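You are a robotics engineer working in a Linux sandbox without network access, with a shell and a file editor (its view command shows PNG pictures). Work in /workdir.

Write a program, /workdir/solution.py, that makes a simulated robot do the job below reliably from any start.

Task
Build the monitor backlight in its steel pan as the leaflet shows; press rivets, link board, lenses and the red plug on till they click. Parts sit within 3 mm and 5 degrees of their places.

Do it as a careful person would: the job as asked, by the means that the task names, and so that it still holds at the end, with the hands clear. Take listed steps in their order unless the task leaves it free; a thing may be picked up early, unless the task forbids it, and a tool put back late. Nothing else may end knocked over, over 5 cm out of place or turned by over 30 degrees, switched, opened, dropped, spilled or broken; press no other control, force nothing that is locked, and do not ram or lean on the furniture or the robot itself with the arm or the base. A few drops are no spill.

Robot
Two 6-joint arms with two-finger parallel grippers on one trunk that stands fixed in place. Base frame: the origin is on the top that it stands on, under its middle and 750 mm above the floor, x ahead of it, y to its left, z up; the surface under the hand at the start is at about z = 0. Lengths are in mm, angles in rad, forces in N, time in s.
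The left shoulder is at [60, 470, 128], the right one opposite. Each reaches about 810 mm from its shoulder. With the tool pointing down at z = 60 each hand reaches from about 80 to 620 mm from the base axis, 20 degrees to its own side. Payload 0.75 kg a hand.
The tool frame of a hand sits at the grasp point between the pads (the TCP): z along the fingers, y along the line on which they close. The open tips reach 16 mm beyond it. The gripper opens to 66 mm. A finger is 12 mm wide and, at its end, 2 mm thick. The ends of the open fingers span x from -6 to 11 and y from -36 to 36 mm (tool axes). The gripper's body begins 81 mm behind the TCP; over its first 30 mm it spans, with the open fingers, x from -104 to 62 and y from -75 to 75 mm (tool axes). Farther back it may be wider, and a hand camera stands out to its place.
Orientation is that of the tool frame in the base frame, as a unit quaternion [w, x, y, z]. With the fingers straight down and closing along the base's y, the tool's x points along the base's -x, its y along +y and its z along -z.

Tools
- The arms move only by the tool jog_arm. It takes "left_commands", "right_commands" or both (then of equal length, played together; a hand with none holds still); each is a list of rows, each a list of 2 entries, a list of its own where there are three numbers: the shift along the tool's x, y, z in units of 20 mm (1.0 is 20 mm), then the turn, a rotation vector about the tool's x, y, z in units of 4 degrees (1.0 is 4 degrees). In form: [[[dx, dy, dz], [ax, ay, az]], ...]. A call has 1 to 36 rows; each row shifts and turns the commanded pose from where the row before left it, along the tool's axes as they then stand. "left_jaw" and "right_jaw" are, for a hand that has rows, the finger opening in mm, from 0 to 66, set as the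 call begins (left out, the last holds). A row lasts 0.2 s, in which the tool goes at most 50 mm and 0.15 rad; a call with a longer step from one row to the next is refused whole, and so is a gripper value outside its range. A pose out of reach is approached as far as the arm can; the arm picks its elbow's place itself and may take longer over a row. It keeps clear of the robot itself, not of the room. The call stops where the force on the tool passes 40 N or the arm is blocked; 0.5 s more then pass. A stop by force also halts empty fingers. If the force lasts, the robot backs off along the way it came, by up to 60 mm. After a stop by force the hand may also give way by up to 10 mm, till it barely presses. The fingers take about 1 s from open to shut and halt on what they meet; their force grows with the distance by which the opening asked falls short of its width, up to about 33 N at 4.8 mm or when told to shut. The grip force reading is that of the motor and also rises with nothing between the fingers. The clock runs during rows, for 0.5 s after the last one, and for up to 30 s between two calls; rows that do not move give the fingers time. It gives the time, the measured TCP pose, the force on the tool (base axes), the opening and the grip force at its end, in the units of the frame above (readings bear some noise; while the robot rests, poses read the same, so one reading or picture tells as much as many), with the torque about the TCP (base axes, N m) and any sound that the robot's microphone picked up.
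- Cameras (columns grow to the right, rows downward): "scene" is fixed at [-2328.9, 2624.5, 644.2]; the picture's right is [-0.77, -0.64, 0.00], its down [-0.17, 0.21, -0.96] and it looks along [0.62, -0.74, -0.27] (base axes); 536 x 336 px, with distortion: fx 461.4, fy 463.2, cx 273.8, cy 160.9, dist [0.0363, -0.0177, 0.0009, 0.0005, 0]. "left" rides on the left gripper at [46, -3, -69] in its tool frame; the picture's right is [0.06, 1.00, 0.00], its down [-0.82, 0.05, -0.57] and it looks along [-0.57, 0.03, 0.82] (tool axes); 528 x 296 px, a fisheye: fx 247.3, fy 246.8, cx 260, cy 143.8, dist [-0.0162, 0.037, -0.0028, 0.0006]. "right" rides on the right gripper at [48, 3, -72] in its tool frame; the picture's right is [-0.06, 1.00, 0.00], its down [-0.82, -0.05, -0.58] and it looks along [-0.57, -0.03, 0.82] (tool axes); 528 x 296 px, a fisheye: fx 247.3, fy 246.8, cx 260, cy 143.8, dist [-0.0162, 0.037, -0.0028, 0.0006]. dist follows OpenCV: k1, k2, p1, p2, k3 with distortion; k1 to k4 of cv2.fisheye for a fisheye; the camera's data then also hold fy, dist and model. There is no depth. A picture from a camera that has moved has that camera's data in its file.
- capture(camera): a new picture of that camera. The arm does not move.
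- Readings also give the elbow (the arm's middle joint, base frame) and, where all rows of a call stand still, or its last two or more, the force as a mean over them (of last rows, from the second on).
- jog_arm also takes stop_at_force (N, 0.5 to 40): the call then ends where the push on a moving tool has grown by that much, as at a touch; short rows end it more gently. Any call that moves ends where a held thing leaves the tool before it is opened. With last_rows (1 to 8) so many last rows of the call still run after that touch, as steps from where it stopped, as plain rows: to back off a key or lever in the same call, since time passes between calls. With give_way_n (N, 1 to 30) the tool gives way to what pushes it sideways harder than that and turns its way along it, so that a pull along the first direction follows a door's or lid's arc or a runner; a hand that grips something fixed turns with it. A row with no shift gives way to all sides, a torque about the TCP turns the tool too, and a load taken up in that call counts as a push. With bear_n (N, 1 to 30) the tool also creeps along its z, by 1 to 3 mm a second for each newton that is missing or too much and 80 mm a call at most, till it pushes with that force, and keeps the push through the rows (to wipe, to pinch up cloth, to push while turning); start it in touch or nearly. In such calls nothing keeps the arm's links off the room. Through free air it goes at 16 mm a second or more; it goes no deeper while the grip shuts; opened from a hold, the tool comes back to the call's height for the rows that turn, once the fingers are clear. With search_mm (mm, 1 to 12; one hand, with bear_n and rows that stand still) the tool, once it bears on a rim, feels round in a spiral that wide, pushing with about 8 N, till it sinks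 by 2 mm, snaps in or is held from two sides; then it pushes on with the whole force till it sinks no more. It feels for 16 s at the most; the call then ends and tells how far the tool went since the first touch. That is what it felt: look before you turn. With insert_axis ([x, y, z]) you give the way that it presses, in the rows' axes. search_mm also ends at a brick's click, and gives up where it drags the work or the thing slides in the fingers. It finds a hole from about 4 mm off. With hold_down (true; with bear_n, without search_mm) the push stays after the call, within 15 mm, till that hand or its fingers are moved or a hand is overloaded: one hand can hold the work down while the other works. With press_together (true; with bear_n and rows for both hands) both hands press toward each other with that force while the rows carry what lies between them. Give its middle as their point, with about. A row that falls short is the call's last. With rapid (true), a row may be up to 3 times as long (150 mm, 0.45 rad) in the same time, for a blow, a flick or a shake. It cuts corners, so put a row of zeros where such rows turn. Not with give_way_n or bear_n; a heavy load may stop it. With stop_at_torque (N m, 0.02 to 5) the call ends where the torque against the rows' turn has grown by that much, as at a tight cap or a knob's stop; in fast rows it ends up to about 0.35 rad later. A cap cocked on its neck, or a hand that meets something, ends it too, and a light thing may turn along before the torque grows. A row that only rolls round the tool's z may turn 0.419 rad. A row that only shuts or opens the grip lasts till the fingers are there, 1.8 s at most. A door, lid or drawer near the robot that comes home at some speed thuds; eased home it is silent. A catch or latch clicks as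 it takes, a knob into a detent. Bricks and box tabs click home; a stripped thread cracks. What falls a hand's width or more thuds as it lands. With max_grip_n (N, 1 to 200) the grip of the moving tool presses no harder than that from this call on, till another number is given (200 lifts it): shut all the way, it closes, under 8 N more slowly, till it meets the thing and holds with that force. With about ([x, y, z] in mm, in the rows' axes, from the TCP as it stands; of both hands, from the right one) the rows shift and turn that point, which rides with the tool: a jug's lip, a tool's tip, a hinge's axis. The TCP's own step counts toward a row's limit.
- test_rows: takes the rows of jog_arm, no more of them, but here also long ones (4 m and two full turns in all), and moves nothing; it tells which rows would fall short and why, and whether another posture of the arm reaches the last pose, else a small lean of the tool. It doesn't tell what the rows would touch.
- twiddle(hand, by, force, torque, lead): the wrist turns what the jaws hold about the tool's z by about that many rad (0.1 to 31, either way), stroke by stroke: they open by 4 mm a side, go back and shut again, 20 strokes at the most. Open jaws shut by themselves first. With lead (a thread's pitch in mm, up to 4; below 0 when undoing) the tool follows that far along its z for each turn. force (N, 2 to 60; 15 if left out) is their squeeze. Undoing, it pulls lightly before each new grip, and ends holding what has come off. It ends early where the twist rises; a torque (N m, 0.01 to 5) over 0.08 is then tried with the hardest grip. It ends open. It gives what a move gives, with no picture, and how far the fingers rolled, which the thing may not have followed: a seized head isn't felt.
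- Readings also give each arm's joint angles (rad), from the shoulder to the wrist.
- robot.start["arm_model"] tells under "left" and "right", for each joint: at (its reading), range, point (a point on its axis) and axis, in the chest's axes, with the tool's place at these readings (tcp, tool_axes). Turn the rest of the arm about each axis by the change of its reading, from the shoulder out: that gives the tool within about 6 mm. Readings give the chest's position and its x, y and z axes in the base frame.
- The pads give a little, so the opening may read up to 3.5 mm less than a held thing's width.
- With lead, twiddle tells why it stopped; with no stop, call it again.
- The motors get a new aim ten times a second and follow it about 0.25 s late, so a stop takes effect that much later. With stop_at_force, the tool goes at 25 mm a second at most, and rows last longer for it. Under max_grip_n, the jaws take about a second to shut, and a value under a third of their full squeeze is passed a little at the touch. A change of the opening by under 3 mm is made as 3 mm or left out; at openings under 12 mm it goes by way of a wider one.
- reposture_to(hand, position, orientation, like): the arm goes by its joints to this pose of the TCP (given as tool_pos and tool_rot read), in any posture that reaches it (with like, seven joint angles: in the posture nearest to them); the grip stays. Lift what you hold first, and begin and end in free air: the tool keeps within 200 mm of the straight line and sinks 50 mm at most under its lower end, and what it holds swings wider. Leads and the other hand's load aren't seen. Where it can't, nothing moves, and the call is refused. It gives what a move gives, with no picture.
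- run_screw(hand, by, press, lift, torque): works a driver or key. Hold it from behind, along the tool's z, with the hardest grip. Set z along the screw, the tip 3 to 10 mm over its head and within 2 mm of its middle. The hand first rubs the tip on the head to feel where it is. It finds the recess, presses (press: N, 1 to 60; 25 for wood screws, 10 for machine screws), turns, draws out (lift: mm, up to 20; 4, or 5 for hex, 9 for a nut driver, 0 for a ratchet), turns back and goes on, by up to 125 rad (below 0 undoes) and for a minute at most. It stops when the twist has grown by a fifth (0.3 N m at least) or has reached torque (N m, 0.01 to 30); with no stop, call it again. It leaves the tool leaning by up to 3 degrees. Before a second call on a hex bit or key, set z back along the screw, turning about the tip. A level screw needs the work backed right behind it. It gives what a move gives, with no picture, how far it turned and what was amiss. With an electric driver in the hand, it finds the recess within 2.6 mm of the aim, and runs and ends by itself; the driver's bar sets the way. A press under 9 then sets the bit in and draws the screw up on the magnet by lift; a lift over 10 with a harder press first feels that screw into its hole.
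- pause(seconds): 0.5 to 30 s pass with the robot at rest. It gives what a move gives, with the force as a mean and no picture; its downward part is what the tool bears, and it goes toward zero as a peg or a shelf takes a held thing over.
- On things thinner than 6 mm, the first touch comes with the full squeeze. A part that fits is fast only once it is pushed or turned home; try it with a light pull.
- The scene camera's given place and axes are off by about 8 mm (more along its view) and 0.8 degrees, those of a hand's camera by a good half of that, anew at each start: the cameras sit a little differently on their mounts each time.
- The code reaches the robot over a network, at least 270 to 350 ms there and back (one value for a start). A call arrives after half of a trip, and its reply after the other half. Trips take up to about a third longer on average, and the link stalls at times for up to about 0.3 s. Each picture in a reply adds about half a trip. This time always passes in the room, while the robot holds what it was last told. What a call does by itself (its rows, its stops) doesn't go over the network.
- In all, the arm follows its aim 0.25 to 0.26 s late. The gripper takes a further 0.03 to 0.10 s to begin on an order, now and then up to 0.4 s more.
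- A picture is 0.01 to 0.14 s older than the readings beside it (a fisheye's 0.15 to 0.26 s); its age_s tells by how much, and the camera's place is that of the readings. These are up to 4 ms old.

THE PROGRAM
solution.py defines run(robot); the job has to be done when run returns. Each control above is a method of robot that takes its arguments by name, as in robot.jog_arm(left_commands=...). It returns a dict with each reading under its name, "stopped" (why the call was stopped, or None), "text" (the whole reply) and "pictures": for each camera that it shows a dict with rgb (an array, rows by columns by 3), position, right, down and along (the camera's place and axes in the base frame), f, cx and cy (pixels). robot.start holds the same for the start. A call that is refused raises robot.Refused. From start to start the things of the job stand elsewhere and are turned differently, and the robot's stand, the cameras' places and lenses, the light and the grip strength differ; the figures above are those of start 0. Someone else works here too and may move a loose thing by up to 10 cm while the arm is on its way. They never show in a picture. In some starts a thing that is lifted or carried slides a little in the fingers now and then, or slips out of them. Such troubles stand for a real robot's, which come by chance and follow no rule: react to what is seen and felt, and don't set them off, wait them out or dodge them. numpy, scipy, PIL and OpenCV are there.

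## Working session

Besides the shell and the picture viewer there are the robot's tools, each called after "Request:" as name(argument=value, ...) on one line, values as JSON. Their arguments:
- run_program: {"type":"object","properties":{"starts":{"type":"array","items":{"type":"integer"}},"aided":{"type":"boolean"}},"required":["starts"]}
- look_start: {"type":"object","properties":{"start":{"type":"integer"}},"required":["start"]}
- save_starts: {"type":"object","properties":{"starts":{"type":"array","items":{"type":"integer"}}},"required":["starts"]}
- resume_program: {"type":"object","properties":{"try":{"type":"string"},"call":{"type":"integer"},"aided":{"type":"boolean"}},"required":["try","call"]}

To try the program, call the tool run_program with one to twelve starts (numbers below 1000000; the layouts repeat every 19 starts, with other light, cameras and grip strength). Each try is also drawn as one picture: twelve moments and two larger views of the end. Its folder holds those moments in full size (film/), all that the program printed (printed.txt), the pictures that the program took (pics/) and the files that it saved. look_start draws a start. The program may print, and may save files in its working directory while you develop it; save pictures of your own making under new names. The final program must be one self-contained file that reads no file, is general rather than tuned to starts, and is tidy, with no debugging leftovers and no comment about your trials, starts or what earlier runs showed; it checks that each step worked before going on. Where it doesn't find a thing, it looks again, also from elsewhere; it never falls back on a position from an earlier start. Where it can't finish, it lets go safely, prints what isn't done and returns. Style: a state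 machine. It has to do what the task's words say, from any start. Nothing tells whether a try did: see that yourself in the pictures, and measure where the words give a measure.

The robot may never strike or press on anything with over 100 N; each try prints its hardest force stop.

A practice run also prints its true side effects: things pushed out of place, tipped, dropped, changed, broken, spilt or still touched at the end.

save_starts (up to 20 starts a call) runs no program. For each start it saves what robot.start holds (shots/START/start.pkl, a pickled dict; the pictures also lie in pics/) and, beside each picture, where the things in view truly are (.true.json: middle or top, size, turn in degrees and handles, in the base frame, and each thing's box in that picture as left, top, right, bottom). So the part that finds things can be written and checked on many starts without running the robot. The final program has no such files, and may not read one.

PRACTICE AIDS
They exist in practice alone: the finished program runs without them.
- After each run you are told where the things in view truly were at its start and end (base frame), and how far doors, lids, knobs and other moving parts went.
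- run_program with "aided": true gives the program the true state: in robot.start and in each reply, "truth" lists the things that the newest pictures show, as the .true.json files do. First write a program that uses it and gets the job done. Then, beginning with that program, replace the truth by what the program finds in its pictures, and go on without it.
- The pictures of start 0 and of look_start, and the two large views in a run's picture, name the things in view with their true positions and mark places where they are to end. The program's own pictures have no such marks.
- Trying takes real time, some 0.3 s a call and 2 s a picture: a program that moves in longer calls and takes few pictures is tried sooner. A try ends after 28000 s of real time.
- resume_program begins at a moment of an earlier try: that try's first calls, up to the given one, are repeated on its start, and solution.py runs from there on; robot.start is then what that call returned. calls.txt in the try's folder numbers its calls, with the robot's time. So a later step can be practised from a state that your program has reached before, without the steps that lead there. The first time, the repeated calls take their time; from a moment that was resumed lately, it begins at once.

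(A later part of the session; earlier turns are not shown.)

```bash
cd /workdir; cat src/a_math.py src/b_vision.py
```

```text
import copy

import cv2
import numpy as np
from scipy.sparse import coo_matrix
from scipy.sparse.csgraph import connected_components
from scipy.spatial import ConvexHull
from scipy.spatial.transform import Rotation

# ---------------------------------------------------------------- rigid motions

DEG = np.pi / 180
EX, EY, EZ = np.eye(3)


def unit(v):
    v = np.asarray(v, float)
    return v / (np.linalg.norm(v, axis=-1, keepdims=True) + 1e-12)


def norm(v):
    return float(np.linalg.norm(v))


def rot(vector):
    return cv2.Rodrigues(np.array(vector, float))[0]


def rotvec(matrix):
    return Rotation.from_matrix(matrix[:3, :3]).as_rotvec()


def pose(position=(0, 0, 0), rotation=None):
    rotation = np.eye(3) if rotation is None else rotation
    out = np.zeros(np.broadcast_shapes(np.shape(position)[:-1], rotation.shape[:-2]) + (4, 4))
    out[..., :3, :3], out[..., :3, 3], out[..., 3, 3] = rotation, position, 1
    return out


def inv(frame):
    return pose(-frame[:3, :3].T @ frame[:3, 3], frame[:3, :3].T)


def apply(frame, points):
    return np.asarray(points, float) @ frame[:3, :3].T + frame[:3, 3]


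def exp6(twist):
    return pose(twist[:3], rot(twist[3:]))


def log6(frame):
    return np.r_[frame[:3, 3], rotvec(frame)]


def shifted(frame, offset):
    return pose(frame[..., :3, 3] + offset, frame[..., :3, :3])


def wrap(angle, period=2 * np.pi):
    return (angle + period / 2) % period - period / 2


def about(axis, angle):
    """Rotations about the x (0), y (1) or z (2) axis."""
    a, b = (axis + 1) % 3, (axis + 2) % 3
    out = np.zeros(np.shape(angle) + (3, 3))
    out[..., axis, axis] = 1
    out[..., a, a] = out[..., b, b] = np.cos(angle)
    out[..., b, a] = np.sin(angle)
    out[..., a, b] = -out[..., b, a]
    return out


def turned(axis, angle):
    return pose(rotation=about(axis, angle))


def pointing(heading, lean=0.0):
    """A tool that points down, turned about the vertical, then leaning so that its camera looks steeper."""
    return about(2, heading) @ np.diag([-1.0, 1, -1]) @ about(1, lean)


def spread_out(frames, points):
    """The points as each of several frames carries them."""
    return points @ np.swapaxes(frames[..., :3, :3], -1, -2) + frames[..., None, :3, 3]


def line(start, end, step=30.0):
    """Poses on the straight way from one pose to another, without the first."""
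    shift, turn = end[:3, 3] - start[:3, 3], rotvec(inv(start) @ end)
    count = int(np.ceil(max(norm(shift) / step, norm(turn) / 0.12) - 1e-6))
    return [pose(start[:3, 3] + shift * k / count, start[:3, :3] @ rot(turn * k / count)) for k in range(1, count + 1)]
from a_math import *
# ---------------------------------------------------------------- seeing: solids, rays, edges

# Typical colour of a lit surface (red, green, blue) and how much its brightness may vary.
PAINTS = {
    "any": (130, 120, 110, 0.9), "table": (180, 172, 168, 0.25), "board": (62, 61, 67, 0.2),
    "steel": (150, 154, 160, 0.3), "cream": (228, 215, 198, 0.2), "white": (238, 226, 214, 0.15),
    "brass": (190, 150, 75, 0.4), "yellow": (235, 190, 90, 0.2), "hole": (35, 33, 33, 0.7),
    "pink": (215, 148, 155, 0.25), "green": (52, 112, 50, 0.3), "red": (195, 52, 42, 0.25),
    "lens": (155, 168, 176, 0.25), "black": (30, 29, 28, 0.35), "finger": (32, 30, 27, 0.35),
    "line": (190, 188, 188, 0.3),
}
PAINT_NAMES = list(PAINTS)
TO_YUV = np.array([[0.33, 0.42, 0.25], [0.6, -0.6, 0.0], [0.3, 0.3, -0.6]])
PAINT_YUV = np.array([TO_YUV @ p[:3] for p in PAINTS.values()])
PAINT_SPREAD = np.array([p[3] for p in PAINTS.values()])


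class Solid:
    """A convex body. Faces that meet at a shallow angle count as one smooth surface."""

    def __init__(self, points, paint, tracked=True):
        self.points, self.paint = np.array(points, float), PAINT_NAMES.index(paint)
        hull = ConvexHull(self.points)
        key = np.round(hull.equations * [300, 300, 300, 20] + 0.137).astype(int)
        _, first, plane_of = np.unique(key, axis=0, return_index=True, return_inverse=True)
        self.planes, plane_of = hull.equations[first], plane_of.ravel()
        self.edges = np.array([[*np.delete(tri, k), plane_of[i], plane_of[j]]
                               for i, tri in enumerate(hull.simplices)
                               for k, j in enumerate(hull.neighbors[i])
                               if i < j and plane_of[i] != plane_of[j]])
        a, b = self.edges[:, 2], self.edges[:, 3]
        self.sharp = np.sum(self.planes[a, :3] * self.planes[b, :3], 1) < 0.8
        links = coo_matrix((np.ones((~self.sharp).sum()), (a[~self.sharp], b[~self.sharp])),
                           shape=(len(first),) * 2)
        self.surface = connected_components(links, directed=False)[1]
        self.centre = (self.points.min(0) + self.points.max(0)) / 2
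        self.radius = np.linalg.norm(self.points - self.centre, axis=1).max()
        self.tracked = tracked

    def distance(self, points):
        """About how far outside of it the points are."""
        return (points @ self.planes[:, :3].T + self.planes[:, 3]).max(-1)


def box(xs, ys, zs, paint, tracked=True):
    return Solid([(x, y, z) for x in xs for y in ys for z in zs], paint, tracked)


def lathe(x, y, outline, paint, tracked=True, sides=20):
    """An upright body of revolution; outline lists (radius, height)."""
    turn = (np.arange(sides) + 0.5) * 2 * np.pi / sides
    grow = 1 + (np.pi / sides) ** 2 / 3
    return Solid([(x + grow * r * np.cos(t), y + grow * r * np.sin(t), z) for r, z in outline for t in turn],
                 paint, tracked)


def peg(x, y, radius, low, high, paint, tracked=True):
    return lathe(x, y, [(radius, low), (radius, high)], paint, tracked)


class Picture:
    """A fisheye picture; frame is the camera's pose in the frame that things are given in."""

    def __init__(self, data):
        self.focal = np.array([data["f"], data.get("fy", data["f"])], float)
        self.centre = np.array([data["cx"], data["cy"]], float)
        self.dist = np.array(data["dist"], float)[:4]
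        self.rgb = np.array(data["rgb"], np.float32)
        self.yuv = self.rgb @ TO_YUV.T.astype(np.float32)
        self.size = np.array(self.rgb.shape[1::-1])
        self.frame = np.eye(4)
        self.own = []           # (solids, pose in the camera) of the fingers and what they hold
        self.blur = 1.0

    def tint(self, factors):
        self.rgb = self.rgb * np.float32(factors)
        self.yuv = self.rgb @ TO_YUV.T.astype(np.float32)

    def bend(self, angle):
        t, k = angle * angle, self.dist
        return angle * (1 + t * (k[0] + t * (k[1] + t * (k[2] + t * k[3]))))

    def project(self, points):
        local = apply(inv(self.frame), points)
        off = np.hypot(local[..., 0], local[..., 1]) + 1e-9
        angle = np.minimum(np.arctan2(off, local[..., 2]), 1.6)
        return local[..., :2] * (self.bend(angle) / off)[..., None] * self.focal + self.centre

    def rays(self, pixels):
        flat = (np.asarray(pixels, float) - self.centre) / self.focal
        off = np.hypot(flat[..., 0], flat[..., 1]) + 1e-9
        table = np.linspace(0, 1.6, 400)
        angle = np.interp(off, self.bend(table), table)
        local = np.concatenate([flat * (np.sin(angle) / off)[..., None], np.cos(angle)[..., None]], -1)
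        return local @ self.frame[:3, :3].T

    def on_level(self, pixels, height):
        """Where these pixels' rays meet a level plane."""
        rays, eye = self.rays(pixels), self.frame[:3, 3]
        return eye + rays * ((height - eye[2]) / np.minimum(rays[..., 2], -1e-3))[..., None]

    def inside(self, pixels, margin=2.0):
        return (np.all((pixels > margin) & (pixels < self.size - 1 - margin), -1)
                & (np.linalg.norm(pixels - self.centre, axis=-1) < 1.08 * self.focal[0] - margin))

    def sample(self, pixels, image=None):
        pixels = np.asarray(pixels, np.float32)
        return cv2.remap(self.yuv if image is None else image, pixels[..., 0], pixels[..., 1],
                         cv2.INTER_LINEAR, borderMode=cv2.BORDER_REPLICATE)

    def grid(self, step):
        """Evenly spread pixels, rows by columns."""
        return np.stack(np.meshgrid(*(np.arange(step // 2, n, step) for n in self.size)), -1).astype(float)

    def balance(self, things):
        """Takes out the camera's brightness and colour cast, by the board and the table."""
        pixels = self.grid(9).reshape(-1, 2)
        pixels = pixels[self.inside(pixels)]
        near, _, paint, up = cast(self.frame[:3, 3], self.rays(pixels), things + self.riders())
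        seen, ratios = self.sample(pixels[None], self.rgb)[0], []
        for name, share in (("board", 1), ("table", 3)):
            mine = (paint == PAINT_NAMES.index(name)) & (up > 0.9) & (near > 1 / 450)
            ratios.append((np.array(PAINTS[name][:3]) / (seen[mine] + 1))[::share])
        ratios = np.vstack(ratios)
        if len(ratios) < 30:
            return None
        level = ratios.mean(1, keepdims=True)
        factors = np.median(ratios / level, 0) * np.median(level)
        self.tint(factors)
        return factors

    def riders(self):
        return [(solids, self.frame @ place) for solids, place in self.own]


def cast(eye, rays, things):
    """For each ray the nearest surface: 1/distance, a number for the surface, its paint, its normal's z."""
    rays = np.ascontiguousarray(rays, np.float32)
    near = np.zeros(len(rays), np.float32)
    label, paint, up = np.zeros(len(rays), int), np.zeros(len(rays), int), np.ones(len(rays))
    for number, (solids, place) in enumerate(things):
        origin = apply(inv(place), eye)
        local = (place[:3, :3].T.astype(np.float32) @ rays.T)
        for count, solid in enumerate(solids):
            to = solid.centre - origin
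            reach = to @ to - solid.radius ** 2
            some = (np.flatnonzero(to.astype(np.float32) @ local > np.sqrt(reach)) if reach > 0
                    else np.arange(len(rays)))
            height = solid.planes[:, :3] @ origin + solid.planes[:, 3]
            front = height > 0
            if not len(some) or not front.any():
                continue
            slopes = (-solid.planes[:, :3] / np.where(np.abs(height) < 1e-6, -1e-6, height)[:, None])
            part = local[:, some]
            entries = slopes[front].astype(np.float32) @ part
            entry = entries.min(0)
            hit = (entry > near[some]) & (entry >= (slopes[~front].astype(np.float32) @ part).max(0))
            plane = np.flatnonzero(front)[entries[:, hit].argmin(0)]
            some = some[hit]
            near[some], paint[some] = entry[hit], solid.paint
            label[some] = (number + 1) * 100000 + count * 100 + solid.surface[plane] % 100
            up[some] = solid.planes[plane, :3] @ place[2, :3]
    return near, label, paint, up


def edge_points(picture, things, spacing):
    """Points along the sharp edges and outlines of the things, with the edges' directions."""
    eye, found = picture.frame[:3, 3], []
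    for number, (solids, place) in enumerate(things):
        origin = apply(inv(place), eye)
        for count, solid in enumerate(solids):
            if solid.tracked:
                front = solid.planes[:, :3] @ origin + solid.planes[:, 3] > 0
                a, b = front[solid.edges[:, 2]], front[solid.edges[:, 3]]
                ends = solid.edges[(a != b) | (a & solid.sharp), :2]
                found.append(np.c_[apply(place, solid.points[ends]).reshape(-1, 6), ends,
                                   np.full((len(ends), 2), (number, count))])
    found = np.vstack(found)
    start, step = found[:, :3], found[:, 3:6] - found[:, :3]
    length = np.linalg.norm(step, axis=1)
    foot = np.clip(np.sum((eye - start) * step, 1) / length ** 2, 0, 1)
    share = length * picture.focal[0] / np.linalg.norm(start + foot[:, None] * step - eye, axis=1) / spacing
    share = np.minimum(share, 70)
    total = np.r_[0, np.cumsum(share)]
    marks = np.arange(0.5, total[-1])
    edge = np.searchsorted(total, marks) - 1
    along = (marks - total[edge]) / share[edge]
    return start[edge] + along[:, None] * step[edge], unit(step[edge]), np.c_[found[edge, 6:], along]


class Profiles:
    """Short lines across the expected edges, each with how well the picture fits at every shift."""
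    HALF, FINE, RUNS = 4, 3, 6

    def __init__(self, picture, moving, fixed, reach, spacing, most, coarse=1):
        eye, things = picture.frame[:3, 3], list(moving) + list(fixed) + picture.riders()
        points, directions, source = edge_points(picture, moving, spacing)
        pixels = picture.project(points)
        tangent = picture.project(points + 0.2 * directions) - pixels
        distance = np.linalg.norm(points - eye, axis=1)
        keep = np.flatnonzero(picture.inside(pixels, self.HALF * coarse)
                              & (np.linalg.norm(tangent, axis=1) * distance > 0.04 * picture.focal[0]))
        near = cast(eye, unit(points[keep] - eye), things)[0]
        keep = keep[near * (distance[keep] - 0.6) < 1]
        keep = keep[np.linspace(0, len(keep) - 1, min(most, len(keep))).astype(int)]
        self.picture, self.points, self.pixels, self.source = picture, points[keep], pixels[keep], source[keep]
        tangent = unit(tangent[keep])
        self.normals = tangent[:, ::-1] * [1, -1]
        self.shifts = np.arange(-2 * reach, 2 * reach + 1) * 0.5 * coarse
        self.cost = np.zeros((0, len(self.shifts)))
        if len(keep):
            self.compare(things, tangent, reach, coarse)

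    def compare(self, things, tangent, reach, coarse):
        picture, count, half = self.picture, len(self.points), self.HALF
        fine = (np.arange(-(half + 2) * self.FINE, (half + 2) * self.FINE) + 0.5) / self.FINE
        lines = self.pixels[:, None] + coarse * fine[:, None] * self.normals[:, None]
        _, label, paint, up = (v.reshape(count, -1) for v in
                               cast(picture.frame[:3, 3], picture.rays(lines).reshape(-1, 3), things))
        run = np.c_[np.zeros(count, int), np.cumsum(label[:, 1:] != label[:, :-1], 1)]
        member = np.minimum(run, self.RUNS - 1)[..., None] == np.arange(self.RUNS)
        blur = picture.blur if coarse == 1 else np.hypot(picture.blur / coarse, 0.6)
        kernel = np.exp(-0.5 * ((np.arange(-half, half + 1)[:, None] - fine) / blur) ** 2)
        mix = (kernel / kernel.sum(1, keepdims=True)) @ member
        rows, first = np.arange(count)[:, None], member.argmax(1)
        paint, side = paint[rows, first], np.clip(1 - up[rows, first], 0, 1) * (paint[rows, first] > 0)
        colour = PAINT_YUV[paint] * (1 - 0.4 * side)[..., None]
        spread = PAINT_SPREAD[paint] + 0.25 * side
        image = picture.yuv if coarse == 1 else cv2.GaussianBlur(picture.yuv, (0, 0), 0.6 * coarse)
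        steps = np.arange(-2 * (half + reach), 2 * (half + reach) + 1) * 0.5 * coarse
        lines = self.pixels[:, None] + steps[:, None] * self.normals[:, None]
        seen = sum(picture.sample(lines + k * coarse * tangent[:, None], image) for k in (-1, 0, 1)) / 3
        window = np.arange(len(self.shifts)) + 2 * np.arange(2 * half + 1)[:, None]
        level = np.maximum(seen[:, window[:, 2 * reach], 0].mean(1), 20)
        slope = np.linspace(-1, 1, 2 * half + 1)
        misfit = 0
        for channel in range(3):
            mean = (mix @ colour[..., channel, None])
            own = spread * np.abs(colour[..., channel]) + (4 + 0.07 * colour[..., 0] if channel else 3)
            tint = (mix @ colour[..., 0, None]) * (0.1 if channel else 0)
            noise = (1.2 + 0.012 * level)[:, None, None] ** 2
            cover = ((mix * own[:, None] ** 2) @ mix.transpose(0, 2, 1) + 0.1 * mean * mean.transpose(0, 2, 1)
                     + tint * tint.transpose(0, 2, 1) + noise * (np.eye(len(slope)) + np.outer(slope, slope)))
            miss = seen[:, window, channel] - mean
            misfit = misfit + np.sum(miss * np.linalg.solve(cover, miss), 1)
        self.misfit = misfit
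        self.cost = 5.0 * np.log1p(misfit / 12)
        self.cost -= self.cost.min(1, keepdims=True)

    def measure(self, expected, leeway):
        """Each line's edge position near the expected one, and how much it is to be trusted."""
        shifts, rows = self.shifts, np.arange(len(self.cost))
        pull = self.cost + 0.5 * ((shifts - expected[:, None]) / leeway) ** 2
        best = np.clip(pull.argmin(1), 1, len(shifts) - 2)
        for _ in range(2):
            best = np.clip(best + np.stack([self.cost[rows, best + k] for k in (-1, 0, 1)]).argmin(0) - 1,
                           1, len(shifts) - 2)
        a, b, c = (self.misfit[rows, best + k] for k in (-1, 0, 1))
        step, bend = shifts[1] - shifts[0], np.maximum(a - 2 * b + c, 1e-6)
        found = shifts[best] + step * np.clip(0.5 * (a - c) / bend, -1, 1)
        variance = step ** 2 * ((12 + b) / (5 * bend) + 0.2)
        weight = 1 / variance / (1 + (found - expected) ** 2 / (leeway ** 2 + variance)) ** 2
        return found, weight * (b <= np.minimum(a, c)) / (1 + 0.3 * self.cost[rows, best] + (b / 120) ** 2)


class Fit:
    """Moves things rigidly till their edges lie on those in the pictures.

    The motion is a twist in the frame pivot; sigma says how far each part of it may be expected to go.
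    Results: motion (to be applied from the left), spread (of the twist) and support (0 to 1).
    """

    def __init__(self, pictures, moving, fixed, pivot, sigma, stages, spacing=3.0, most=500):
        twist, prior = np.zeros(6), np.diag(1 / np.array(sigma, float) ** 2)
        self.support, self.count, information = 0.0, 0, prior
        for coarse, reach in stages:
            motion = pivot @ exp6(twist) @ inv(pivot)
            placed = [(solids, motion @ place) for solids, place in moving]
            self.lines = [Profiles(p, placed, fixed, reach, spacing * coarse, most, coarse) for p in pictures]
            self.lines = [lines for lines in self.lines if len(lines.points)]
            if not self.lines:
                break
            slopes = [self.slopes(lines, pivot, twist) for lines in self.lines]
            joined, change = np.vstack(slopes), np.zeros(6)
            for leeway in np.geomspace(0.6 * reach, 0.45, 3 + reach) * coarse:
                found, weight = np.hstack([lines.measure(s @ change, leeway) for lines, s in zip(self.lines, slopes)])
                weight = weight / (1 + len(weight) / 100)
                information = joined.T @ (joined * weight[:, None]) + prior
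                change = np.linalg.solve(information, joined.T @ (weight * found) - prior @ twist)
            twist = twist + change
            self.found, self.weight, self.miss = found, weight, found - joined @ change
            self.count = len(found)
            self.support = float(np.mean((np.abs(self.miss) < 0.8 * coarse)
                                         & (weight * (1 + len(weight) / 100) * coarse ** 2 > 0.8)))
        self.twist, self.motion = twist, pivot @ exp6(twist) @ inv(pivot)
        self.cover = np.linalg.inv(information)
        self.spread = np.sqrt(np.diag(self.cover))

    @staticmethod
    def slopes(lines, pivot, twist):
        local = apply(inv(pivot @ exp6(twist)), lines.points)
        steps = np.array([0.05] * 3 + [5e-4] * 3)
        return np.stack([np.sum((lines.picture.project(apply(pivot @ exp6(twist + d), local)) - lines.pixels)
                                * lines.normals, 1) for d in np.diag(steps)], 1) / steps
```

```bash
cd /workdir; cat src/c_shapes.py src/d_arm.py src/e_move.py
```

```text
from b_vision import *
# ---------------------------------------------------------------- shapes (mm)
# The kit's frame has its origin on the table under the pan's middle, x away from the robot, y to its left.

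BOARD_TOP, BOARD_X, BOARD_Y = 7.0, 160.0, 320.0
RIB_X, RIB_TOP, BAR_LEVEL = 34.0, 13.8, 15.0
PIN_Y, BOSS_Y, BLADE_Y = 70.0, -88.0, 92.0
LED_YS = (46.0, -9.5, -65.0)
REST_YS, REST_TOP = (185.0, 250.0), 15.1
RIVET_HOLDERS, PLUG_HOLDER, HOLDER_TOP = ((-20.0, -250.0), (-20.0, -211.2)), (122.1, 0.0), 15.7


def kit_shape():
    """What is fixed: table, board, the pan's jig and the holders."""
    top = BOARD_TOP
    solids = [box((-330, 600), (-600, 700), (-5, 0), "table", False),
              box((-BOARD_X, BOARD_X), (-BOARD_Y, BOARD_Y), (0, top), "board"),
              box((113.1, 131.1), (-12.8, 12.8), (top, HOLDER_TOP), "pink"),
              box((119.4, 124.8), (-6.5, 6.5), (HOLDER_TOP - 0.1, HOLDER_TOP + 0.02), "hole")]
    for x, y in RIVET_HOLDERS:
        solids += [box((x - 8.8, x + 8.8), (y - 8.8, y + 8.8), (top, HOLDER_TOP), "pink"),
                   box((x - 2.4, x + 2.4), (y - 2.4, y + 2.4), (HOLDER_TOP - 0.1, HOLDER_TOP + 0.02), "hole")]
    for s in (-1, 1):
        solids += [box((s * 68.9, s * 80.7), (-91.9, 91.9), (top, 15.6), "cream"),
                   box((-50.9, 50.9), (s * 115.9, s * 127.6), (top, 15.6), "cream"),
                   box((s * 152.5, s * 153.4), (-312, 312), (top - 0.1, top + 0.02), "line"),
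                   box((-152, 152), (s * 312.5, s * 313.4), (top - 0.1, top + 0.02), "line")]
        solids += [box((s * 49.7, s * 60.8), (y - 15, y + 15), (top, REST_TOP), "pink", False) for y in REST_YS]
    return solids


def pan_shape():
    """The pan, which has a millimetre of play in its jig."""
    top, floor, rim = BOARD_TOP, 10.5, 18.3
    solids = [box((-67, 67), (-114, 114), (top, floor), "steel", False),
              peg(0, BLADE_Y, 3.9, floor, 18.2, "cream"), peg(0, BLADE_Y, 1.6, 18.2, 23.8, "cream"),
              box((-5.65, 5.65), (-90, -50), (floor - 0.1, floor + 0.02), "white"),
              box((54.2, 65.6), (59.3, 80.6), (floor, 25.6), "black")]
    for s in (-1, 1):
        for heights, tracked in (((floor, rim), True), ((top, floor), False)):
            solids += [box((s * 65.85, s * 68), (-115, 115), heights, "steel", tracked),
                       box((-68, 68), (s * 112.85, s * 115), heights, "steel", tracked)]
        x = s * RIB_X
        solids += [box((x - 5.5, x + 5.5), (-83, 99.4), (floor, RIB_TOP), "steel"),
                   peg(x, BOSS_Y, 5.5, floor, RIB_TOP, "steel"),
                   peg(x, BOSS_Y, 1.9, RIB_TOP - 0.1, RIB_TOP + 0.02, "hole"),
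                   peg(x, PIN_Y, 1.7, RIB_TOP, 21.3, "steel")]
    return solids


def bar_shape():
    """Origin under its middle, y toward the brass blade."""
    solids = [box((-9.2, 9.2), (-100, 100), (0, 3), "white"),
              box((-2.9, 2.9), (BLADE_Y - 1.1, BLADE_Y + 1.1), (3, 8.5), "brass")]
    solids += [peg(0, y, 2.1, 2.9, 3.02, "hole") for y in (PIN_Y, BOSS_Y)]
    for y in LED_YS:
        solids += [peg(0, y, 3.85, 3, 5.1, "white"), box((-1.6, 1.6), (y - 1.6, y + 1.6), (6, 6.12), "yellow")]
    return solids


def rivet_shape():
    """Origin under the head, z up through it."""
    return [peg(0, 0, 5.8, 0, 9, "black"), lathe(0, 0, [(1.6, -7), (2.2, -6), (2.2, 0)], "black")]


def link_shape():
    """Origin under the middle of the green board, x along it, z toward the plug's socket."""
    solids = [box((-44, 44), (-8, 8), (0, 1.9), "green"), box((-9.1, 9.1), (-5.4, 5.4), (1.9, 9.8), "cream"),
              box((-6.5, 6.5), (-2.7, 2.7), (9.7, 9.82), "hole"), peg(0, 0, 4.7, -6.9, 0, "cream")]
    return solids + [box((x - 6.1, x + 6.1), (-4.5, 4.5), (-7, 0), "cream") for x in (-RIB_X, RIB_X)]


def lens_shape():
    """Origin in the middle of its flat side, which has the hole; z toward the dome."""
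    return [lathe(0, 0, [(8.4, 0), (8.4, 7.3), (7.9, 8.0), (6.5, 9.0), (3.5, 10)], "lens"),
            peg(0, 0, 4.15, -0.02, 0.1, "lens")]


def plug_shape():
    """Origin where the nose leaves the body, z away from the nose, x toward the cord."""
    return [box((-8.9, 8.9), (-5.5, 5.5), (0, 12.7), "red"), box((-6.1, 6.1), (-2.1, 2.1), (-6.8, 0), "cream")]


def finger_shape():
    """The finger on the +y side, shut. Origin between the fingers' ends, axes those of the tool."""
    def block(profile, ys):
        return [(x, y, z) for x, z in profile for y in ys]
    waist = block(((12.8, -40), (-19.2, -40)), (3.93, 19.4))
    return [Solid(block(((4.95, 0), (-4.95, 0)), (-0.05, 1.6)) + waist, "finger"),
            Solid(waist + block(((19, -56), (-31, -71)), (5, 24)), "finger", False),
            Solid(block(((18, -54), (24, -58), (26, -64), (24, -72), (16, -100), (-30, -100), (-31, -71)), (5, 27)),
                  "finger", False),
            Solid(block(((14, -73), (-28, -73), (14, -110), (-28, -110)), (7, 42)), "finger", False)]


KIT, FINGER = kit_shape(), finger_shape()
OTHER_FINGER = [Solid(s.points * [1, -1, 1], "finger", s.tracked) for s in FINGER]


def fingers(opening):
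    return [(FINGER, pose((0, opening / 2, 0))), (OTHER_FINGER, pose((0, -opening / 2, 0)))]
from c_shapes import *
# ---------------------------------------------------------------- one arm: geometry and its errors

UPPER_ARM, FOREARM, WRIST = np.array([59.55, 0, 300.0]), 300.0, 199.7
TOOL = rot(EY * np.pi / 2)
TIP = pose((3.4, 0, 15.5))              # between the fingers' ends, seen from the TCP
FOCUS = pose((0, 0, 100))               # ahead of a camera, where its errors are measured
READING_COVER = np.diag(np.array([0.15, 0.15, 0.15, 0.0012, 0.0012, 0.0012]) ** 2)
JOINT_LOW = np.array([-3.0, -1.7, 0.42, -2.9, 0.2, -3.0])
JOINT_HIGH = np.array([3.0, 1.18, 3.0, 2.9, 2.15, 3.0])


class Kinematics:
    """Joint angles to fingertips in the kit's frame, with the errors that pictures have revealed."""

    def __init__(self, side):
        self.side, self.sign = side, -1.0 if side == "left" else 1.0
        self.shoulder = np.array([60, -470 * self.sign, 128])
        self.offsets, self.base = np.zeros(6), np.eye(4)
        along = unit([-0.579, -0.0345 * self.sign, 0.8147])
        across = unit(np.cross(along, np.cross([-0.0602 * self.sign, 0.998, 0], along)))
        self.camera = self.mount = pose((48, 0, -88), np.c_[across, np.cross(along, across), along])
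        self.mount_weight = np.diag(1 / np.array([6, 6, 6, 0.01, 0.01, 0.01]) ** 2)
        self.sightings, self.cover = [], np.eye(18)

    def chain(self, q):
        """The joints' axes, a point on each, and the TCP, all in the base frame."""
        s = self.sign
        first = about(2, s * q[0])
        second = first @ about(1, q[1])
        third = second @ about(1, q[2] - np.pi / 2)
        fourth = third @ about(0, s * q[3])
        fifth = fourth @ about(1, q[4])
        elbow = self.shoulder + second @ UPPER_ARM
        wrist = elbow + third[:, 0] * FOREARM
        axes = np.array([s * EZ, first[:, 1], first[:, 1], s * third[:, 0], fourth[:, 1], s * fifth[:, 0]])
        points = np.array([self.shoulder, self.shoulder, elbow, wrist, wrist, wrist])
        return axes, points, pose(wrist + fifth[:, 0] * WRIST, fifth @ about(0, s * q[5]) @ TOOL)

    def solve(self, tcp):
        """The joint angles for TCP poses in the base frame; the arm is stretched where one is too far."""
        to = tcp[..., :3, 3] - tcp[..., :3, 2] * WRIST - self.shoulder
        upper, skew, span = norm(UPPER_ARM), np.arctan2(UPPER_ARM[0], UPPER_ARM[2]), np.linalg.norm(to, axis=-1)
        lift = np.arccos(np.clip((upper ** 2 + span ** 2 - FOREARM ** 2) / (2 * upper * span), -1, 1))
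        fold = np.arccos(np.clip((upper ** 2 + FOREARM ** 2 - span ** 2) / (2 * upper * FOREARM), -1, 1))
        turn = np.arctan2(to[..., 1], to[..., 0])
        shoulder = np.arctan2(np.hypot(to[..., 0], to[..., 1]), to[..., 2]) - lift - skew
        elbow = np.pi - fold + skew
        rest = about(1, np.pi / 2 - shoulder - elbow) @ about(2, -turn) @ tcp[..., :3, :3] @ TOOL.T
        return np.stack([self.sign * turn, shoulder, elbow,
                         self.sign * np.arctan2(rest[..., 1, 0], -rest[..., 2, 0]),
                         np.arccos(np.clip(rest[..., 0, 0], -1, 1)),
                         self.sign * np.arctan2(rest[..., 0, 1], rest[..., 0, 2])], -1)

    def tip_at(self, q):
        return self.base @ self.chain(q + self.offsets)[2] @ TIP

    def joints_for(self, tip):
        return self.solve(inv(self.base) @ tip @ inv(TIP)) - self.offsets

    def slopes(self, q, point):
        """How a point that rides on the hand shifts, and how the hand turns, with each joint."""
        axes, points, _ = self.chain(q + self.offsets)
        axes = axes @ self.base[:3, :3].T
        return np.r_[np.cross(axes, point - apply(self.base, points)).T, axes.T]

    def view_slopes(self, q):
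        """The camera's focus and how it moves with the joints' offsets, the base and the camera's mount."""
        focus = self.tip_at(q) @ self.camera @ FOCUS
        base = np.eye(6)
        base[:3, 3:] = np.cross(np.eye(3), focus[:3, 3]).T
        return focus, np.c_[np.kron(np.eye(2), focus[:3, :3].T) @ np.c_[self.slopes(q, focus[:3, 3]), base], np.eye(6)]

    def calibrate(self, rounds=1):
        """Fits the errors to the sightings: (joint angles, the focus as seen, that pose's covariance)."""
        prior = np.diag(1 / np.r_[0.01, 0.02, 0.02, 0.04, 0.04, 0.06, 500, 500, 3, 0.005, 0.005, 1, np.ones(6)] ** 2)
        prior[12:, 12:] = self.mount_weight
        for _ in range(rounds):
            state = np.r_[self.offsets, 0, 0, self.base[2, 3], rotvec(self.base)[:2], 0,
                          log6(inv(self.mount @ FOCUS) @ self.camera @ FOCUS)]
            information, pull = prior.copy(), -prior @ state
            rows = []
            for q, seen, cover in self.sightings:
                focus, slopes = self.view_slopes(q)
                rows.append((slopes, log6(inv(focus) @ seen), np.linalg.inv(cover + READING_COVER)))
            misses = np.array([miss @ weight @ miss for _, miss, weight in rows])
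            for (slopes, miss, weight), trust in zip(rows, 1 / (1 + misses / max(15, 2 * np.median(misses)))):
                information += trust * slopes.T @ weight @ slopes
                pull += trust * slopes.T @ weight @ miss
            self.cover = np.linalg.inv(information)
            step = self.cover @ pull
            self.offsets = self.offsets + step[:6]
            self.base = exp6(step[6:12]) @ self.base
            self.camera = self.camera @ FOCUS @ exp6(step[12:]) @ inv(FOCUS)
        return misses
from d_arm import *
# ---------------------------------------------------------------- one arm: moving

STIFFNESS = np.array([83.0, 260.0, 230.0, 45.0, 80.0, 10.4]) * 1000     # N mm per rad
STILL = [[0, 0, 0], [0, 0, 0]]


class Arm(Kinematics):
    """Moves the fingertips to poses in the kit's frame, leading each joint by what holds it back.

    A Kalman filter keeps track of that: six frictions, the weight that makes the arm sag, six wandering offsets.
    """

    def __init__(self, side, link):
        super().__init__(side)
        self.link = link
        self.aim = self.solve(self.tcp)
        self.drag = np.r_[3.5, 12, 8.5, 3, 3.5, 6, 6000, np.zeros(6)] / 1000
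        self.doubt = np.diag(np.r_[1.2, 2.5, 2.5, 1, 1.5, 1.5, 2500, np.full(6, 3)] / 1000) ** 2
        self.blur, self.colours = 1.0, np.ones(3)       # of its camera
        self.load = None                                # (part, its pose between the fingers)

    def reading(self, name):
        return self.link.reply[f"{self.side}_{name}"]

    @property
    def tcp(self):
        w, x, y, z = self.reading("tool_rot")
        return pose(self.reading("tool_pos"), Rotation.from_quat([x, y, z, w]).as_matrix())

    @property
    def joints(self):
        return self.solve(self.tcp)

    @property
    def tip(self):
        return self.tip_at(self.joints)

    @property
    def opening(self):
        return float(self.reading("grip_width"))

    def send(self, aims, speed=40.0, jaw=None, rest=0, **options):
        """Plays joint aims as rows of tool steps. Returns False if the robot stopped short."""
        steps, last = [], self.aim
        for aim in aims:
            count, excess = 0, 2
            while excess > 1:
                count = max(count + 1, int(count * excess))
                frames = [self.chain(q)[2] for q in np.linspace(last, aim, count + 1)]
                piece = np.array([log6(inv(a) @ b) for a, b in zip(frames, frames[1:])])
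                excess = max(np.linalg.norm(piece[:, :3], axis=1).max() / speed,
                             np.linalg.norm(piece[:, 3:], axis=1).max() / 0.14, np.abs(aim - last).max() / count / 0.2)
            steps += list(piece)
            last = aim
        rows = [[(s[:3] / 20).tolist(), (s[3:] / (4 * DEG)).tolist()] for s in steps] + [STILL] * rest
        if jaw is not None:
            options[f"{self.side}_jaw"] = float(np.clip(jaw, 0, 66))
        for first in range(0, len(rows), 36):
            reply = self.link.call("jog_arm", **{f"{self.side}_commands": rows[first:first + 36]}, **options)
            if reply["stopped"] or "now the measured one" in reply["text"]:
                self.aim = self.joints
                return False
        self.aim = last
        return True

    def anchor(self, q):
        """Goes to these joint angles, and makes sure that the robot's aim is exactly that."""
        self.send([q])
        tcp = self.chain(q)[2]
        x, y, z, w = Rotation.from_matrix(tcp[:3, :3]).as_quat()
        self.link.call("reposture_to", hand=self.side, position=tcp[:3, 3].tolist(), orientation=[w, x, y, z])
        self.aim = q

    def leads(self, q, ways):
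        """The matrix that turns the filter's state into each joint's lead; ways are 1, -1 or 0 for at rest."""
        hand = apply(self.tip_at(q), (0, 0, -95))
        return np.c_[np.diag(ways), self.slopes(q, hand)[2] / STIFFNESS, np.eye(6)]

    def scatter(self, q, shift, turn):
        """The covariance of the joints when the TCP scatters by so many mm and rad."""
        back = np.linalg.pinv(self.slopes(q, self.tip_at(q)[:3, 3]))
        return back @ np.diag(np.repeat([shift, turn], 3) ** 2) @ back.T

    def follow(self, path, free=True, **options):
        """Goes through these joint angles. In free air, it learns from how far each joint stays behind."""
        start = last = self.joints
        aims, ways, run = [], np.zeros(6), np.zeros(6)
        for q in path:
            moves = np.abs(q - last) > 6e-4
            now = np.sign(q - last) * moves
            run = np.where(now * ways < 0, 0, run) + np.abs(q - last) * moves
            ways = np.where(moves, now, ways)
            lead, step = self.leads(q, now) @ self.drag, (q - last) * moves
            if not aims and np.abs(lead + last - self.aim).max() > 0.008 and np.abs(step).max() > 0.004:
                aims.append(self.aim + 0.8 * (lead + last - self.aim))
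            last = last + step
            aims.append(last + lead)
        done = self.send(aims, **options)
        q = self.joints
        kept = np.exp(-np.abs(q - start).max() / 1.2)
        fade = np.r_[np.ones(7), np.full(6, kept)]
        self.drag, self.doubt = self.drag * fade, self.doubt * np.outer(fade, fade)
        self.doubt[7:, 7:] += (1.01 - kept ** 2) * self.scatter(q, 1.5, 0.003)
        if done and free:
            moved = (run > 0.01) | ((q - start) * ways > 0.0015)
            self.learn(self.leads(q, ways * moved), self.aim - q,
                       self.scatter(q, 0.35, 0.0023) + np.diag(np.where(moved, 0.0008, self.drag[:6]) ** 2))
        return done

    def learn(self, leads, seen, noise):
        miss, cover = seen - leads @ self.drag, leads @ self.doubt @ leads.T + noise
        cover = cover * max(1, miss @ np.linalg.solve(cover, miss) / 25)
        gain = self.doubt @ leads.T @ np.linalg.inv(cover)
        self.drag, self.doubt = self.drag + gain @ miss, self.doubt - gain @ leads @ self.doubt

    def glide(self, tip, speed=40.0, **options):
        """Moves the fingertips along a straight line."""
        path = line(self.tip, tip, 0.9 * speed) or [tip]
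        return self.follow(list(self.joints_for(np.array(path))), speed=max(speed, 20), **options)

    def jaws(self, opening, rest=4):
        self.send([], jaw=opening, rest=rest)

    def bearing(self, tip, force):
        """The joint aims that hold the fingertips at a pose while they push with a force."""
        q = self.joints_for(tip)
        return q + self.leads(q, np.zeros(6)) @ self.drag + self.slopes(q, tip[:3, 3])[:3].T @ force / STIFFNESS

    def relax(self):
        """Joint aims in the middle of each joint's friction, where they hold it best."""
        return self.bearing(self.tip, np.zeros(3))

    def settle(self, tip, across=0.6, along=0.8, tries=6):
        """Corrects the fingertips' place till it is this near, level and in height. Gives what is left."""
        for _ in range(tries):
            q, now = self.joints, self.tip
            miss, turn = tip[:3, 3] - now[:3, 3], rotvec(tip @ inv(now))
            slopes, step = self.slopes(q, now[:3, 3]), np.zeros(6)
            if norm(turn) > 1.5 * DEG:
                step = self.joints_for(tip) - q
            elif abs(miss[2]) > along or norm(miss[:2]) > 2.0:
                step[:3] = np.linalg.solve(slopes[:3, :3], miss)
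            elif norm(miss[:2]) > across:
                weights = np.array([0.3, 0, 0.1, 1, 1, 0])
                step = weights * np.linalg.lstsq(slopes[:2] * weights, miss[:2], rcond=None)[0]
            else:
                break
            self.follow([q + step])
        return self.tip[:3, 3] - tip[:3, 3]
```

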